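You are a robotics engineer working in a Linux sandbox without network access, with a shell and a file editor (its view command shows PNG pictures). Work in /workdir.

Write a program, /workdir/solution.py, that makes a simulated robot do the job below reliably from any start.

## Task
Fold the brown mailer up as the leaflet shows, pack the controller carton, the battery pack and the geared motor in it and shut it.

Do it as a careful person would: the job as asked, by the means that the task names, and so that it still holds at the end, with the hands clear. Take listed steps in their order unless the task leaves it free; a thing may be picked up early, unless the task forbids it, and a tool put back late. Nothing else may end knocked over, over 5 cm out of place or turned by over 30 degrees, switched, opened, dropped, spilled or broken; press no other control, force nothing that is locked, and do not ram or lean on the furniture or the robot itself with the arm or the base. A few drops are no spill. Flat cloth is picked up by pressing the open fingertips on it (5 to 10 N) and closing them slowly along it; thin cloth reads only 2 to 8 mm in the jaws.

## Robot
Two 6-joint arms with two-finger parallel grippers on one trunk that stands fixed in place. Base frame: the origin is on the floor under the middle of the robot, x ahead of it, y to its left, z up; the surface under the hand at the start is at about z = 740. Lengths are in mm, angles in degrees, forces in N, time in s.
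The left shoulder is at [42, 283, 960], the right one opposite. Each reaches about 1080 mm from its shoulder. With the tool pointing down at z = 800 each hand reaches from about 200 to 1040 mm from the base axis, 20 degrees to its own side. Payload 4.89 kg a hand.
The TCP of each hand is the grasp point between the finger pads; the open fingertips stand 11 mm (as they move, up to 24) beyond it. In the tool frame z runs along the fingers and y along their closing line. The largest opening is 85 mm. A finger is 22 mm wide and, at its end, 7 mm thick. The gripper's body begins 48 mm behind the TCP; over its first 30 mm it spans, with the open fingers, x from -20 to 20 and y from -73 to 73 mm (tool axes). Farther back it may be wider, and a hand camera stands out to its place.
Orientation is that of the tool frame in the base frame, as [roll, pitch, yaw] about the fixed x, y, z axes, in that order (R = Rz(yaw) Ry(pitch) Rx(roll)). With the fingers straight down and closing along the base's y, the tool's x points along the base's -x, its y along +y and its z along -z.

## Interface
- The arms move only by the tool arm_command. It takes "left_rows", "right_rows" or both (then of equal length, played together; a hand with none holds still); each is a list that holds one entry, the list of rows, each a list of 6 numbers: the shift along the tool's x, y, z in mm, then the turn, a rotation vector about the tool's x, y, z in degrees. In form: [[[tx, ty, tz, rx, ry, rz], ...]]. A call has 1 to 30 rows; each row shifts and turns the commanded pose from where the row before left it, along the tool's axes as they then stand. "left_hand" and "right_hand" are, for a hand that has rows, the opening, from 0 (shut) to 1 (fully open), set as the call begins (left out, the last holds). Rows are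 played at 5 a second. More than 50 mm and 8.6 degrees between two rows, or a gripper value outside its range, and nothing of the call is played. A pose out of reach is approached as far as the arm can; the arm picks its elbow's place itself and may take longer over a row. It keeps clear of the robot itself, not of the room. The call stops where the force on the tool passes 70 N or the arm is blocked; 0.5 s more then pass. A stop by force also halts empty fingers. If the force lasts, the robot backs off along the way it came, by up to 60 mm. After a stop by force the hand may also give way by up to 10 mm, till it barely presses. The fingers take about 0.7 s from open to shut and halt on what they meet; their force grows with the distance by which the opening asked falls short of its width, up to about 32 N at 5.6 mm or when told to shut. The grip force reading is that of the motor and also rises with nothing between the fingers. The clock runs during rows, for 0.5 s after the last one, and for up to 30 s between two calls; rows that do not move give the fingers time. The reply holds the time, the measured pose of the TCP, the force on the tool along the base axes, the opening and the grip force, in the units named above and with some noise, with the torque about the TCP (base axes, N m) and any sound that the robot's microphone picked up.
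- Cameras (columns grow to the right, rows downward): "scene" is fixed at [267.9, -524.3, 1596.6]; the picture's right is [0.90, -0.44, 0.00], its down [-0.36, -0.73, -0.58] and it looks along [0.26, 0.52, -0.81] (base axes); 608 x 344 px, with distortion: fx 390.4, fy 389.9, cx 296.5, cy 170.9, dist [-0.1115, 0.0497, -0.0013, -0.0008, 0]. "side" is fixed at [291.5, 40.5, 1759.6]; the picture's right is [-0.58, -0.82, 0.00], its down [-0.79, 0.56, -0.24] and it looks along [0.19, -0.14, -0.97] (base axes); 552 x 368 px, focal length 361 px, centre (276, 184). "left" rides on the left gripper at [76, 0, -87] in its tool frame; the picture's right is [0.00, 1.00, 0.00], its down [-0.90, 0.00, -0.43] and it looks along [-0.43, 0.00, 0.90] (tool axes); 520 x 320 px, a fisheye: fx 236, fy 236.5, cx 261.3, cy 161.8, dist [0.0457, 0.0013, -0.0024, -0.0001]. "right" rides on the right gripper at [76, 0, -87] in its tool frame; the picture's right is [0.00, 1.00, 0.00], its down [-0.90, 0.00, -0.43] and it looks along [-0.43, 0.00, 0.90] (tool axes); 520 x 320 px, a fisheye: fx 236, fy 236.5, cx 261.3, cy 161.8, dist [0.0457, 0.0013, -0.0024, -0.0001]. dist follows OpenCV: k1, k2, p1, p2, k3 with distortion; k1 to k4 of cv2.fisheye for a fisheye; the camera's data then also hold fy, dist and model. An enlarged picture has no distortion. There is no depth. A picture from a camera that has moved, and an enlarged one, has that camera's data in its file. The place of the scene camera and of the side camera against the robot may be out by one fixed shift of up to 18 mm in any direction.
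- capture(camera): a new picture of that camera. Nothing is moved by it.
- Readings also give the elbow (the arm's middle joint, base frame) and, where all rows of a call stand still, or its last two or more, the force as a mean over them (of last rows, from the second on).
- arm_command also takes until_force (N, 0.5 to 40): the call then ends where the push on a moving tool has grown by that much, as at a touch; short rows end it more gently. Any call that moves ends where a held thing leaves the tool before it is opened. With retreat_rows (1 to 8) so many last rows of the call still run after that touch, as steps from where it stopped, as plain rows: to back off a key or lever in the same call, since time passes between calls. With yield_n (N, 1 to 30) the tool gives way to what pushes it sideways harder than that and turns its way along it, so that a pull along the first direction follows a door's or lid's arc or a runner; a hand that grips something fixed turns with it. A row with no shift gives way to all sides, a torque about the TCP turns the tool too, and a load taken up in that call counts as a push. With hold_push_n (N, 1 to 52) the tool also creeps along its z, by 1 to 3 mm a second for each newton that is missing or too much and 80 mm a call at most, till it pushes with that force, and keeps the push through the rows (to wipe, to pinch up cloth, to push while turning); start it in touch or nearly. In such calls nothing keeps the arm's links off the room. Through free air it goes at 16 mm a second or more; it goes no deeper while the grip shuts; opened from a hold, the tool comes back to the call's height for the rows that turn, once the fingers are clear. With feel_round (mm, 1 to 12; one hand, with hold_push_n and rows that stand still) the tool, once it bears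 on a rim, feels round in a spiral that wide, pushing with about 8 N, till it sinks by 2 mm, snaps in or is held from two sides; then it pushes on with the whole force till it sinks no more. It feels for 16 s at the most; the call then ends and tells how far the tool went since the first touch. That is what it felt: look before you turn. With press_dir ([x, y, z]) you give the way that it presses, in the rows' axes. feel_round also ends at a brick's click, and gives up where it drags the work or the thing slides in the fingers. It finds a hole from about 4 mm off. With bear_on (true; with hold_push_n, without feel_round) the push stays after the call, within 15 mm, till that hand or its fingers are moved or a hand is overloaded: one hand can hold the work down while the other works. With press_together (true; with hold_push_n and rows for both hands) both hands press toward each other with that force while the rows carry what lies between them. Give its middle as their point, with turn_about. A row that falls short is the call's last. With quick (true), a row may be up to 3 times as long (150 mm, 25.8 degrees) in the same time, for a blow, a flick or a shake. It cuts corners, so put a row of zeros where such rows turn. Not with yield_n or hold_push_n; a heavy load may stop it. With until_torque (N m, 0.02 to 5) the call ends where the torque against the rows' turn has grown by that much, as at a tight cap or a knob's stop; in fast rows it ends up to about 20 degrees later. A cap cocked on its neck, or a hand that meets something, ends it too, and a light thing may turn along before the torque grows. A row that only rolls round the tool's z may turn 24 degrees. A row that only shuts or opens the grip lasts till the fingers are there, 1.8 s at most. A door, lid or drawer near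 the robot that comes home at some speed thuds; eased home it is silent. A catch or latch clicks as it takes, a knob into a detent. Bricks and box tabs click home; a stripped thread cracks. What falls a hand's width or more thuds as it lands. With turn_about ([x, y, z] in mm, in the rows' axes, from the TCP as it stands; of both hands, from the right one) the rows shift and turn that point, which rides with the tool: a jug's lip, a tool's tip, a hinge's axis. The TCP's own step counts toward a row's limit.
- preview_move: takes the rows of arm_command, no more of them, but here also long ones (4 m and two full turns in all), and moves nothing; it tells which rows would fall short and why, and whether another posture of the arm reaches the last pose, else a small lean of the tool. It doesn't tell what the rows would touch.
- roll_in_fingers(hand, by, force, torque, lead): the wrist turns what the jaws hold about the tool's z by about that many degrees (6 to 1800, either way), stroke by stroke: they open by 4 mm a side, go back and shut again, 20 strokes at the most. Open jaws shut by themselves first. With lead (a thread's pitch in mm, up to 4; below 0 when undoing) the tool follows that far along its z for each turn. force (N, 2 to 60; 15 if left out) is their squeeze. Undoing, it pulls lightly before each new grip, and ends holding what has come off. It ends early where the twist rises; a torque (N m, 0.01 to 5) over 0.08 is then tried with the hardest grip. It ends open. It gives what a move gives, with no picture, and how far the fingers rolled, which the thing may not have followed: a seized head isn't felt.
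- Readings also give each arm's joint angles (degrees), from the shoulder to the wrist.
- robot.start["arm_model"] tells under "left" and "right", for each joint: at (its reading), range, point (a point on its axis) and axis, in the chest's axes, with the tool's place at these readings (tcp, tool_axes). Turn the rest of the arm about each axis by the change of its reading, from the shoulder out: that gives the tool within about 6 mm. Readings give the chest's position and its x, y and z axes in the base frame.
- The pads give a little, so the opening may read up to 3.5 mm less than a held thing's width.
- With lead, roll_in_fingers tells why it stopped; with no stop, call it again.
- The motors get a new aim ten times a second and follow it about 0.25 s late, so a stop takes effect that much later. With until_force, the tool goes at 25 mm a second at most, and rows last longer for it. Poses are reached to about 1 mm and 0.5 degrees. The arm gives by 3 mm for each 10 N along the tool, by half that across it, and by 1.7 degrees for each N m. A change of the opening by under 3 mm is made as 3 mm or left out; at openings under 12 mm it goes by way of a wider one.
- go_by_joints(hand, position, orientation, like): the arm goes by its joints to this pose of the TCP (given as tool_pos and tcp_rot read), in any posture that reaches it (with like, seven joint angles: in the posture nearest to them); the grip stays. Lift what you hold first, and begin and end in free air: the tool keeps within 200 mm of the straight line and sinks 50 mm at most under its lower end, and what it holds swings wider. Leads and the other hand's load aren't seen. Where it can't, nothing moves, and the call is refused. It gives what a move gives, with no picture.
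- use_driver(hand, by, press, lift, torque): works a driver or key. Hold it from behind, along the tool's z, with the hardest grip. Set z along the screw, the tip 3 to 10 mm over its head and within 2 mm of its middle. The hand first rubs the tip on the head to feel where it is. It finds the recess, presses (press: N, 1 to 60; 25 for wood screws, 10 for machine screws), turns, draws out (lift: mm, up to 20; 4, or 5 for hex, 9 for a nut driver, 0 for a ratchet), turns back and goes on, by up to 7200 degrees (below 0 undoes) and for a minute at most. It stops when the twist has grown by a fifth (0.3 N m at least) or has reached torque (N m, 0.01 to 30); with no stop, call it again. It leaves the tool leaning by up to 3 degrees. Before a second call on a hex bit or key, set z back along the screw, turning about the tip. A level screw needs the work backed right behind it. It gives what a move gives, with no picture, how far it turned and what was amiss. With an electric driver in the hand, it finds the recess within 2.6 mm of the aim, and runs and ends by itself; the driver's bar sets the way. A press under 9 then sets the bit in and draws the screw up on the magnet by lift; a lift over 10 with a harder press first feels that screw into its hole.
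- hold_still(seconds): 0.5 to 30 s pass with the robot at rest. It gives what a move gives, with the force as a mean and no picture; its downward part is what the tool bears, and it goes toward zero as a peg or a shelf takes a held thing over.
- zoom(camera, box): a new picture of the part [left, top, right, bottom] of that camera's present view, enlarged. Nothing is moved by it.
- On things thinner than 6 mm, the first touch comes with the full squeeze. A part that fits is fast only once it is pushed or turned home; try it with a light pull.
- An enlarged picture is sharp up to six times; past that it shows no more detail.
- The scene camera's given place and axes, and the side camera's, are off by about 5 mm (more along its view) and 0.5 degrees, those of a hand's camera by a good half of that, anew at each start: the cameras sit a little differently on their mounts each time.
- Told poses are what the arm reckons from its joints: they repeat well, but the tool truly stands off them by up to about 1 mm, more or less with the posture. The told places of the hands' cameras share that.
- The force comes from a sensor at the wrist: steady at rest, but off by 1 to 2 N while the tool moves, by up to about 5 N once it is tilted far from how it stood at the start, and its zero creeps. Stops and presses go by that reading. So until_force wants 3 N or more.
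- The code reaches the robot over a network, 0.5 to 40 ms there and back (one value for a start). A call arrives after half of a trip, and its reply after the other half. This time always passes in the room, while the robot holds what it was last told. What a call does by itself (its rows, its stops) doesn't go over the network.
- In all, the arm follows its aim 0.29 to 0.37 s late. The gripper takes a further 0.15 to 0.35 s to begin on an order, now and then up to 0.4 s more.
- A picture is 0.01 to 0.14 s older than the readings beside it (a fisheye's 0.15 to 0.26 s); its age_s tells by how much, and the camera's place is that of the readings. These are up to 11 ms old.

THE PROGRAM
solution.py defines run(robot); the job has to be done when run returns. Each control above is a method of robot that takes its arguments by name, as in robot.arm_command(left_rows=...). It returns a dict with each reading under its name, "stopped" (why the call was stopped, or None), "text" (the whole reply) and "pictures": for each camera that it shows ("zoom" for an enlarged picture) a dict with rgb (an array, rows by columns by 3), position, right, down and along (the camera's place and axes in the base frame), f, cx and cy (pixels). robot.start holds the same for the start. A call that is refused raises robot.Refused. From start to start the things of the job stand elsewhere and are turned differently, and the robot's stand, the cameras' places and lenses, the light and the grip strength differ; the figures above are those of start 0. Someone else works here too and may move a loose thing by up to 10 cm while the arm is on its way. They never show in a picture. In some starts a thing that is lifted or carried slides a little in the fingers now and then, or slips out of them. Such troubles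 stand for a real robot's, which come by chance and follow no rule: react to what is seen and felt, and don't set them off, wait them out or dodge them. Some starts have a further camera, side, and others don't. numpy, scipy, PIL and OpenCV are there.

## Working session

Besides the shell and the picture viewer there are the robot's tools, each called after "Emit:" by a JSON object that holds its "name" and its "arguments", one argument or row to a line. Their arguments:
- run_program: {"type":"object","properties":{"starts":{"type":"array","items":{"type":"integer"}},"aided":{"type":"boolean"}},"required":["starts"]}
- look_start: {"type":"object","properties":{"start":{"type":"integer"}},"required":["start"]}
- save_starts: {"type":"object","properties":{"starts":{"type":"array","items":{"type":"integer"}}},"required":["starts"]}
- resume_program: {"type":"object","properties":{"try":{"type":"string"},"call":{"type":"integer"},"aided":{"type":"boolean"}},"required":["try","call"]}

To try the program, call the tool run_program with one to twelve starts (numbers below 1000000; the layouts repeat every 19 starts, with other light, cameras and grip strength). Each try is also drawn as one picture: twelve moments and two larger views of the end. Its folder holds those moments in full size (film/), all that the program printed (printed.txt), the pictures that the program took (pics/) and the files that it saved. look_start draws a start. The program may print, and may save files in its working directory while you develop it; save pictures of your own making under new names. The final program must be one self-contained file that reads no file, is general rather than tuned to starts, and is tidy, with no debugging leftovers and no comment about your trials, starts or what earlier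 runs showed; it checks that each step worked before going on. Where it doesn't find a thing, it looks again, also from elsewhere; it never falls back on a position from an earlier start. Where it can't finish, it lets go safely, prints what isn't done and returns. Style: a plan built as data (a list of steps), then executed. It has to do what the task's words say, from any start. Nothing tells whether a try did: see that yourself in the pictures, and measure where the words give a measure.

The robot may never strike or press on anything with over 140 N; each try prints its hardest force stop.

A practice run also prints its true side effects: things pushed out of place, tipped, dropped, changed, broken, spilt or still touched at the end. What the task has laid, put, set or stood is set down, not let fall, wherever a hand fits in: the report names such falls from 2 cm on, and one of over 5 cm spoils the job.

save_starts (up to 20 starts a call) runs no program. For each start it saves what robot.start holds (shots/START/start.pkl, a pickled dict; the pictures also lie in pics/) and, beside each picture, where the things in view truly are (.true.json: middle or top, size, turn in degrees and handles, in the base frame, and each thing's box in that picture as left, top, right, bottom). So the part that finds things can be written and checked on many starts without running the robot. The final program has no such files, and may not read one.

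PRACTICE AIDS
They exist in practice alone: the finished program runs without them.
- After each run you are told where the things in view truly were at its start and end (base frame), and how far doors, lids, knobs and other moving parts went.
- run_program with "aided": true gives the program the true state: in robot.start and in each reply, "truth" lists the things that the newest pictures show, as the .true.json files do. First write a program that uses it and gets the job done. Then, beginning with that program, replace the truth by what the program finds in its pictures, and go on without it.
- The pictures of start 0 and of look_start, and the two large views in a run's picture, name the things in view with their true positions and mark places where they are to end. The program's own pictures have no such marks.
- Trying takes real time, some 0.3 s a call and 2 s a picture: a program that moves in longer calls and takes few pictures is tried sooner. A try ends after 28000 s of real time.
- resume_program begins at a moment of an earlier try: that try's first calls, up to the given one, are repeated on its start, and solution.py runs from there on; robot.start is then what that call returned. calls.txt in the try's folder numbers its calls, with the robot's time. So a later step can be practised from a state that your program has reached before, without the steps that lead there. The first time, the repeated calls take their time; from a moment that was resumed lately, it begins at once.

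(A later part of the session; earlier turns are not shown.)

View /workdir/runs/070_start115/film.png

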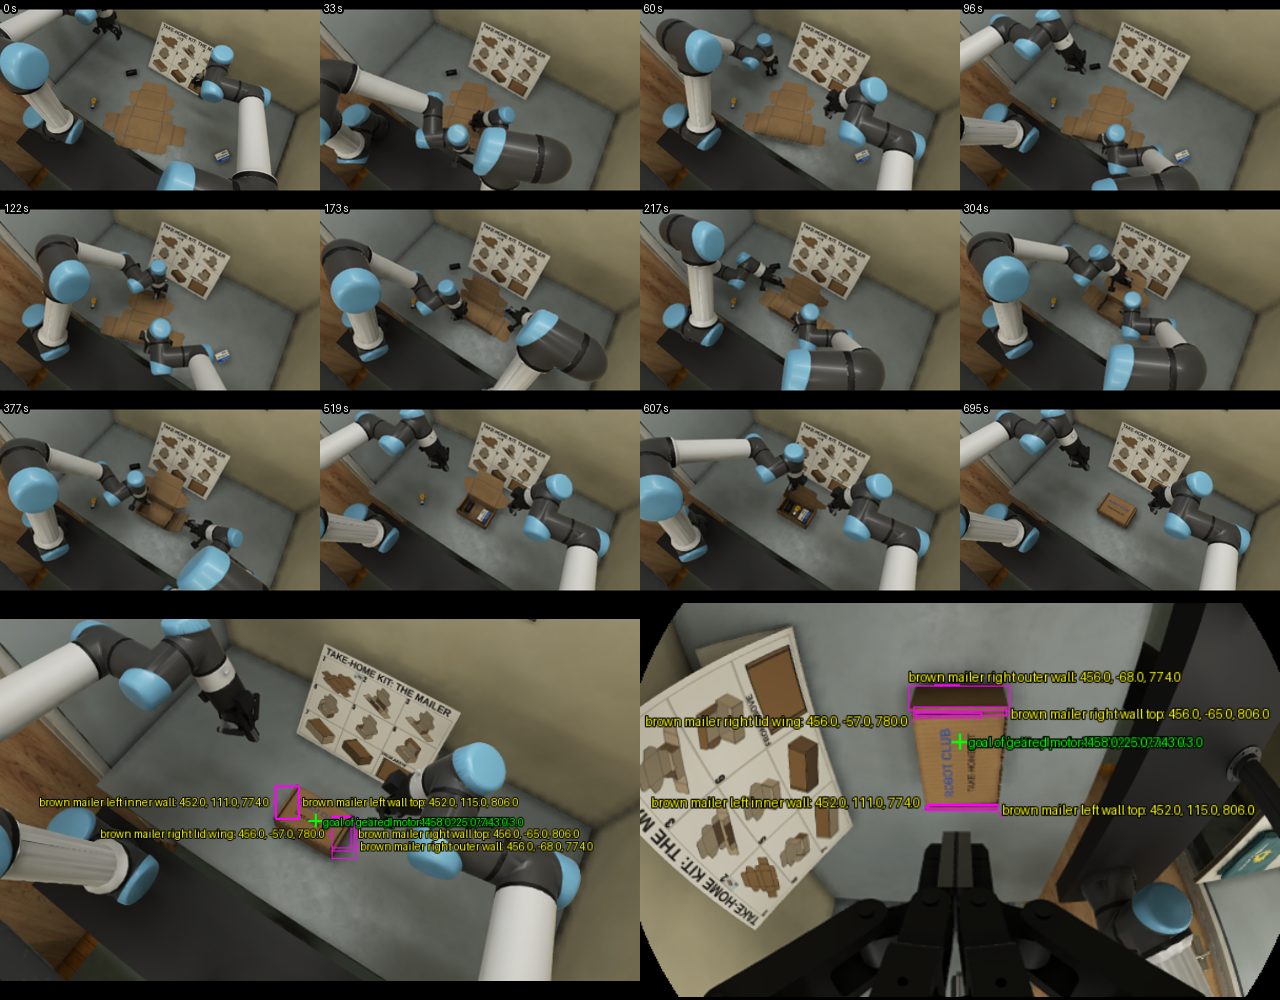

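View /workdir/runs/069_start103/film.png

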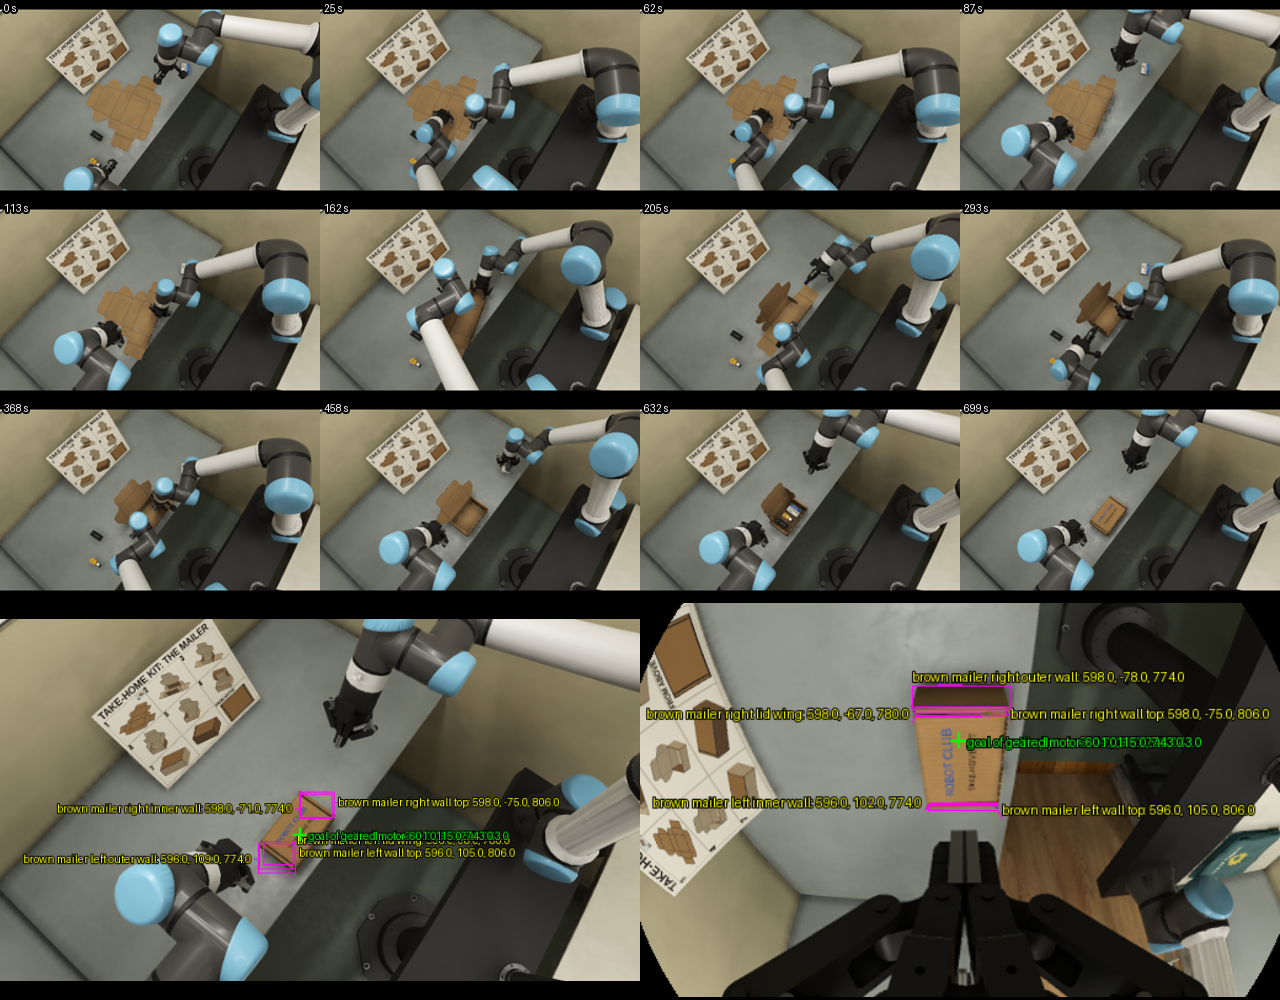

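View /workdir/runs/070_start100/film.png

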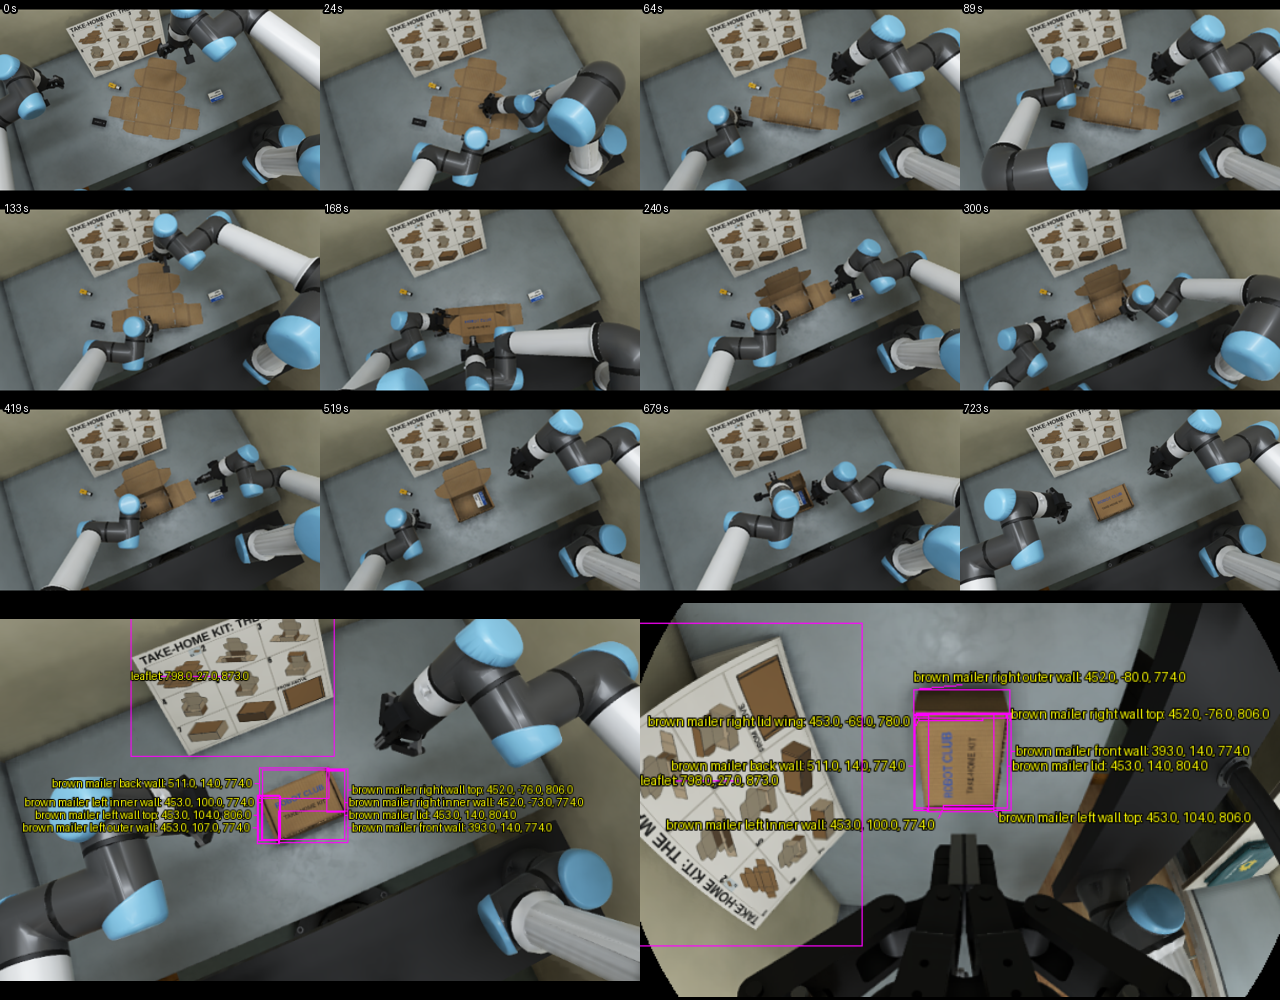

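```bash
cd /workdir; cat solution.py | sed -n 1,420p
```

```text
"""Fold the brown mailer, pack the carton, the battery pack and the motor into it, and shut it.

Poses are written in the mailer's frame: the origin is on the table under the middle of its floor,
X points to the lid and Z up. Each hand sees that frame with +Y on its own side, so that every
move is written once for both hands. Lengths are in mm, angles in degrees, forces in N.
"""
import math
import re
from collections import namedtuple
from contextlib import suppress

import cv2
import numpy as np
from scipy.spatial.transform import Rotation

TABLE = 740.0
X, Y, Z = np.eye(3)
TIP = 24.2                                  # shut fingertips beyond the TCP
MID = (0, 0, TIP)
CARD = 2.8


class Trouble(Exception):
    """A step did not go as planned."""


def expect(condition, complaint):
    if not condition:
        raise Trouble(complaint)


# ---------------------------------------------------------------- geometry

def cs(angle):
    return math.cos(math.radians(angle)), math.sin(math.radians(angle))


def rot(axis, angle):
    return cv2.Rodrigues(np.asarray(axis, float) * math.radians(angle))[0]


def pose(p, R=np.eye(3)):
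    T = np.eye(4)
    T[:3, :3], T[:3, 3] = R, p
    return T


def inv(T):
    return pose(-T[:3, :3].T @ T[:3, 3], T[:3, :3].T)


def apply(T, points):
    return np.asarray(points, float) @ T[:3, :3].T + T[:3, 3]


def hinge(p, axis, angle):
    R = rot(axis, angle)
    return pose(p - R @ p, R)


def on_table(x, y, yaw):
    return pose([x, y, TABLE], rot(Z, yaw))


def flat(T):
    """The x, y and yaw of a frame that lies on the table."""
    return np.array([T[0, 3], T[1, 3], math.degrees(math.atan2(T[1, 0], T[0, 0]))])


def raised(T, dz):
    return pose([0, 0, dz]) @ T


def row_between(A, B):
    D = inv(A) @ B
    return np.r_[D[:3, 3], Rotation.from_matrix(D[:3, :3]).as_rotvec(degrees=True)]


def heading(T):
    return math.degrees(math.atan2(-T[1, 0], -T[0, 0]))


def subdivide(A, targets, mm, degrees=8):
    """Poses from A through the targets, no two of them more than one row apart."""
    path, targets = [], list(targets)
    while targets:
        if abs(heading(targets[0]) - heading(A)) > 150:
            # The wrist can't turn through its back.
            targets.insert(0, pose((A + targets[0])[:3, 3] / 2, tool((heading(A) + heading(targets[0])) / 2)))
        B = targets.pop(0)
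        d = row_between(A, B)
        n = max(1, math.ceil(max(np.linalg.norm(d[:3]) / mm, np.linalg.norm(d[3:]) / degrees)))
        path += [A @ pose(d[:3] * k / n, rot(d[3:], k / n)) for k in range(1, n + 1)]
        A = B
    return path


def tool(yaw=0, lean_x=0, lean_y=0):
    """A tool that points down, turned by yaw, with its wrist leaning toward +X and +Y."""
    return rot(X, -lean_y) @ rot(Y, lean_x) @ rot(Z, yaw) @ np.diag([-1.0, 1, -1])


def tip_length(width):
    return math.sqrt(57.5 ** 2 - (width / 2 - 5.7) ** 2) - 33


def finger(which, width):
    """The inner tip edge of the finger on the tool's +y (1) or -y (-1) side, or their middle (0)."""
    return 0, which * width / 2, tip_length(width)


def tip(p, R, point=MID):
    """The TCP pose that brings a point of the tool to p."""
    return pose(p - R @ point, R)


# ---------------------------------------------------------------- the arms

class Hand:
    """One hand, moved by poses in its own view of the mailer's frame."""

    def __init__(self, rig, name, side):
        self.rig, self.name, self.side = rig, name, side
        self.mirror = np.diag([1.0, side, 1, 1])
        self.aim = self.measured()

    def reading(self, key):
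        return self.rig.reply[f"{self.name}_{key}"]

    def measured(self):
        turn = Rotation.from_euler("xyz", self.reading("tcp_rot"), degrees=True)
        return pose(self.reading("tool_pos"), turn.as_matrix())

    def world(self, T):
        return self.rig.frame @ self.mirror @ T @ self.mirror

    def local(self, T):
        return self.mirror @ inv(self.rig.frame) @ T @ self.mirror

    def beside(self, frame, T):
        """A pose that is written for another frame on the table, in the mailer's frame."""
        return self.local(frame) @ T

    @property
    def other(self):
        return self.rig.hands["left" if self.side < 0 else "right"]

    @property
    def pose(self):
        return self.local(self.measured())

    @property
    def force(self):
        return (self.rig.frame @ self.mirror)[:3, :3].T @ self.reading("force")

    @property
    def width(self):
        return self.reading("gripper_width")

    def distance(self, T):
        """How far a pose in the base frame is from the arm's upright first axis."""
        return math.hypot(T[0, 3] - 60, T[1, 3] - self.side * 420)

    def go(self, *targets, grip=None, **options):
        self.rig.move({self: targets}, {self: grip}, **options)

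    def grip(self, width, rows=4):
        self.go(*[self.local(self.aim)] * rows, grip=width)

    def relax(self):
        """Stop pressing, without leaving the spot."""
        self.go(self.pose, mm=10)


class Rig:
    """Plays paths on the two arms and keeps track of the poses that they were told."""

    def __init__(self, robot):
        self.robot, self.reply = robot, robot.start
        self.frame = on_table(0, 0, 0)
        self.hands = {name: Hand(self, name, side) for name, side in (("left", 1), ("right", -1))}
        self.clicks = 0

    def wait(self, seconds):
        self.reply = self.robot.hold_still(seconds=seconds)

    def move(self, targets, grips, mm=40, carrying=False, **options):
        paths = {hand: subdivide(hand.aim, [hand.world(T) for T in poses], mm) for hand, poses in targets.items()}
        interruptions = 0
        while any(paths.values()):
            count = min(30, max(map(len, paths.values())))
            self.play({hand: (path + [(path or [hand.aim])[-1]] * count)[:count] for hand, path in paths.items()},
                      grips, options)
            why = self.reply["stopped"] or ("out of reach" in self.reply["text"] and "a pose is out of reach")
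            if why:
                touched = "as much as was asked" in why
                last = {hand: hand.aim for hand in self.hands.values()}
                for hand in self.hands.values() if self.reply["stopped"] and not touched else paths:
                    hand.aim = hand.measured()
                if touched:
                    return
                interruptions += 1
                expect("left the tool" in why and not carrying and interruptions < 6, why)
                # Card that only slid off a finger: go on from the row that was cut short.
                count = int(re.search(r"row (\d+)", why).group(1)) - 1
                paths = {hand: subdivide(hand.aim, paths.get(hand, [])[count:] or [last[hand]], mm) for hand in last}
            else:
                paths = {hand: path[count:] for hand, path in paths.items()}
        self.settle(targets)

    def play(self, paths, grips, options):
        order = dict(options)
        for hand, path in paths.items():
            order[f"{hand.name}_rows"] = [[row_between(A, B).tolist() for A, B in zip([hand.aim] + path, path)]]
            if grips.get(hand) is not None:
                order[f"{hand.name}_hand"] = min(1.0, float(grips[hand]) / 85)
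        self.reply = self.robot.arm_command(**order)
        self.clicks += self.reply["text"].count("click")
        for hand, path in paths.items():
            hand.aim = path[-1]

    def settle(self, hands):
        """An unloaded hand that stays off its aim was given a new aim by the robot: adopt it."""
        def astray(hand):
            return np.linalg.norm(hand.force) < 4.5 and np.linalg.norm((hand.measured() - hand.aim)[:3, 3]) > 4
        if any(map(astray, hands)):
            self.wait(0.5)
            for hand in filter(astray, hands):
                hand.aim = hand.measured()


# ---------------------------------------------------------------- pictures

TABLE_TOP = np.mgrid[250:900:15, -460:461:15, TABLE:TABLE + 1].reshape(3, -1).T
SHUT_FINGERS = np.array([(244, 174), (278, 174), (305, 236), (470, 300), (470, 320), (50, 320), (50, 300), (217, 236)])


def sample(image, pixels):
    pixels = np.asarray(pixels, np.float32)
    return cv2.remap(image, pixels[..., 0], pixels[..., 1], cv2.INTER_LINEAR)


class View:
    """A picture of a hand's camera. Its colours are judged against the colour of the table."""

    def __init__(self, name, picture):
        self.name, self.lens = name, picture
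        self.told = pose(picture["position"], np.column_stack([picture[key] for key in ("right", "down", "along")]))
        self.rgb = cv2.GaussianBlur(picture["rgb"].astype(np.float32), (0, 0), 0.6)
        self.usable = np.float32(cv2.GaussianBlur(self.rgb, (0, 0), 1).max(axis=2) > 36)
        self.usable[:2] = self.usable[-2:] = 0
        cv2.fillPoly(self.usable, [SHUT_FINGERS], 0)
        spots = self.project(TABLE_TOP, np.zeros(6))[None]
        colours = sample(cv2.blur(self.rgb, (5, 5)), spots)[sample(self.usable, spots) > 0.9] + 3
        bright = colours[colours[:, 1] > 0.7 * np.percentile(colours[:, 1], 70)]
        coolest = np.argsort(bright[:, 0] / bright[:, 2])[:len(bright) * 2 // 5]
        self.tint = np.log((self.rgb + 3) / np.median(bright[coolest], axis=0))
        red, green, blue = cv2.split(self.tint)
        self.card = np.clip(np.minimum((red - green) / 0.2, (red - blue) / 0.5), 0, 1)
        self.evidence = cv2.resize((2.5 * self.card - 1.7) * self.usable, None, fx=0.5, fy=0.5, interpolation=cv2.INTER_AREA)

    def project(self, points, mount):
        """The pixels of these points, for a camera that sits on its mount with this shift and turn."""
        x, y, z = apply(inv(self.told @ pose(mount[:3], rot(mount[3:], 1))), points).T
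        radius = np.hypot(x, y) + 1e-9
        angle = np.arctan2(radius, z)
        scale = angle * np.polyval([*self.lens["dist"][::-1], 1], angle ** 2) / radius
        return np.column_stack([self.lens["f"] * x * scale + self.lens["cx"], self.lens["fy"] * y * scale + self.lens["cy"]])


# ---------------------------------------------------------------- finding the mailer

def both_halves(half):
    return half + [(x, -y) for x, y in half[::-1]]


def blank():
    """The panels of the flat mailer: name -> the panel it hangs on, the crease's offset, the outline."""
    panels = {
        "floor": (None, None, both_halves([(-59, 93.2), (59, 93.2)])),
        "front wall": ("floor", -59 * X, both_halves([(-59, 90), (-123.5, 90), (-123.5, 11), (-118, 9), (-113, 3)])),
        "back wall": ("floor", 59 * X, both_halves([(59, 90), (124, 90)])),
        "lid": ("back wall", 124 * X, both_halves([(124, 82), (238.6, 82)])),
        "tuck flap": ("lid", 238.6 * X, both_halves([(238.6, 77), (275, 77), (286, 74), (294, 66), (296.6, 55)]))}
    ear = [(62, 90), (121, 90), (121, 112), (119.5, 120), (106, 145), (62, 145)]
    wing = [(127, 82), (132, 101), (145, 117), (160, 129), (177, 138), (213, 138), (232, 82)]
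    tabs = [(42, 227.5), (40, 231.5), (22, 231.5), (20, 227.5), (-20, 227.5), (-22, 231.5), (-40, 231.5), (-42, 227.5)]
    for side, sign in (("left", 1), ("right", -1)):
        for name, parent, outline in (
                ("front ear", "front wall", [(-x, y) for x, y in ear]),
                ("back ear", "back wall", ear),
                ("lid wing", "lid", wing),
                ("outer wall", "floor", [(-60, 93.2), (60, 93.2), (60, 158.3), (-60, 158.3)]),
                ("wall top", f"{side} outer wall", [(-57, 158.3), (57, 158.3), (57, 165), (-57, 165)]),
                ("inner wall", f"{side} wall top", [(-56, 165), (56, 165), (53.5, 227.5), *tabs, (-53.5, 227.5)])):
            panels[f"{side} {name}"] = parent, sign * outline[0][1] * Y, [(x, sign * y) for x, y in outline]
    return panels


def ring(outline):
    corners = np.array([(x, y, 0.0) for x, y in outline])
    return np.concatenate([np.linspace(a, b, 1 + int(np.linalg.norm(b - a) / 7), endpoint=False)
                           for a, b in zip(corners, np.roll(corners, -1, axis=0))])


PANELS = blank()
FOLDS = list(PANELS)[1:]
RINGS = [ring(outline) for _, _, outline in PANELS.values()]
STARTS = np.cumsum([len(points) for points in RINGS])[:-1]
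NEXT = np.concatenate([np.roll(indices, -1) for indices in np.split(np.arange(sum(map(len, RINGS))), STARTS)])
CREASES = [(parent, crease, np.cross(crease, Z) / np.linalg.norm(crease)) for parent, crease, _ in list(PANELS.values())[1:]]

# A state is one vector: the mailer's x, y and yaw, the angles of its folds, and the errors of the cameras' mounts.
PLACE, ANGLES, MOUNT = slice(0, 3), slice(3, 19), {"left": slice(19, 25), "right": slice(25, 31)}
MOUNT_SPREAD = [3, 3, 4, 0.35, 0.35, 0.35] * 2
Edges = namedtuple("Edges", "indices face across found clear")


def outlines(state):
    """Points round the middle plane of every panel, and the steps from there to the panel's face."""
    frames = {"floor": raised(on_table(*state[PLACE]), CARD / 2)}
    for name, (parent, crease, axis), angle in zip(FOLDS, CREASES, state[ANGLES]):
        frames[name] = frames[parent] @ hinge(crease, axis, angle)
    points = np.concatenate([apply(T, points) for T, points in zip(frames.values(), RINGS)])
    normals = np.repeat([T[:3, 2] for T in frames.values()], list(map(len, RINGS)), axis=0)
    return points, normals * CARD / 2


def silhouette(pixels, shape):
    mask = np.zeros(shape, np.uint8)
    for polygon in np.split(np.int32(pixels * 16), STARTS):
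        cv2.fillPoly(mask, [polygon], 1, shift=4)
    return mask


def overlap(views, state):
    """Card less other things within the mailer's silhouette."""
    points, _ = outlines(state)
    masks = [silhouette(view.project(points, state[MOUNT[view.name]]) / 2 - 0.25, view.evidence.shape) for view in views]
    return sum(view.evidence[mask > 0].sum() for view, mask in zip(views, masks))


def climb(views, guess, spread):
    """Change one number of the state at a time while that covers more card. Returns the score and the state."""
    def score(state):
        return overlap(views, state) - 20 * np.log1p(((state - guess)[ANGLES] / (spread + 0.01)) ** 2).sum()

    changes = np.diag([1, 1, 0.4] + [1.5] * 28)
    shifts, bends = list(changes[PLACE]), list(changes[ANGLES][spread > 2])
    state, best = guess, score(guess)
    for stride, moves in ((24, shifts), (8, shifts), (3, shifts), (8, shifts + bends), (3, shifts + bends)):
        for _ in range(6):
            before = best
            for move in moves:
                for trial in (state + stride * move, state - stride * move):
                    if (value := score(trial)) > best:
                        state, best = trial, value
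                        break
            if best < before + 3:
                break
    return best, state


def find_edges(view, state, reach):
    """Where the card really ends, across the silhouette that the state predicts."""
    points, faces = outlines(state)
    mount = state[MOUNT[view.name]]
    corners = view.project(points, mount)
    pixels, across = (corners + corners[NEXT]) / 2, (corners[NEXT] - corners)[:, ::-1] * (1, -1)
    across /= np.linalg.norm(across, axis=1, keepdims=True) + 1e-9
    mask = np.float32(silhouette(3 * corners, 3 * np.array(view.card.shape)))
    covered = sample(mask, 3 * (pixels[:, None] + across[:, None] * np.array([[-2.2], [-0.7], [0.7], [2.2]]))) @ [1, 1, -1, -1]
    across *= np.sign(covered)[:, None]
    face = np.sign(((view.project(points + faces, mount) - corners) * across).sum(axis=1))

    offsets = np.arange(-reach - 2.5, reach + 2.6, 0.5)
    line = pixels[:, None] + across[:, None] * offsets[:, None]
    shown = (abs(covered) > 1.8) & (sample(view.usable, line).min(axis=1) > 0.5)
    rgb, card, offsets = sample(view.rgb, line), sample(view.card, line), offsets[5:-5]
    strength = np.linalg.norm(rgb[:, 6:-4] - rgb[:, 4:-6], axis=2) * np.clip(card[:, 3:-7] - card[:, 7:-3], 0, 0.5)
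    peak = np.argmax(strength / (1 + (offsets / reach) ** 2), axis=1)
    weight = strength ** 2 * (abs(np.arange(len(offsets)) - peak[:, None]) <= 2) + 1e-9
    found = pixels + across * (weight @ offsets / weight.sum(axis=1))[:, None]
    clear = (card[:, :-10] - card[:, 10:])[np.arange(len(peak)), peak] > 0.35
    return Edges(np.flatnonzero(shown), face[shown, None], across[shown], found[shown], clear[shown])


def fit_edges(views, start, guess, spread):
    """Lay the silhouette on the card's edges. Returns the state and the share of the edge that agrees with it."""
    def misses(change):
        state = guess + change @ free
        points, faces = outlines(state)
        middles, result = (points + points[NEXT]) / 2, []
        for view, edge in zip(views, edges):
            pixels = view.project(middles[edge.indices] + faces[edge.indices] * edge.face, state[MOUNT[view.name]])
            result += [((pixels - edge.found) * edge.across).sum(axis=1)]
        return np.concatenate(result)

    free, change = np.diag(spread)[spread > 0], (start - guess)[spread > 0] / spread[spread > 0]
    for reach in (8, 7, 5, 4, 3, 2.5, 2.5):
        edges = [find_edges(view, guess + change @ free, reach) for view in views]
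        miss, clear, unit = misses(change), np.concatenate([edge.clear for edge in edges]), np.eye(len(free))
        slope = np.array([misses(change + 0.01 * step) - miss for step in unit]) / 0.01
        weighted = slope * 0.5 * clear / (1 + (3 * miss / reach) ** 2)
        change = change - np.linalg.solve(weighted @ slope.T + unit, weighted @ miss + change)
    return guess + change @ free, (clear & (abs(misses(change)) < 1.2)).sum() / max(len(clear), 60)


def settle_on_card(views, guess, spread, mounts=(0,) * 12):
    _, start = climb(views, guess, spread)
    return fit_edges(views, start, np.r_[start[PLACE], guess[3:]], np.r_[30, 30, 15, spread, mounts])


def search_table(views, state):
    """The place on a coarse grid at which a mailer that is folded like this covers the most card."""
    places = np.mgrid[280:800:60, -360:361:60, -60:61:24].reshape(3, -1).T
    return max((np.r_[place, state[3:]] for place in places), key=lambda trial: overlap(views, trial))


# ---------------------------------------------------------------- finding the parts
```

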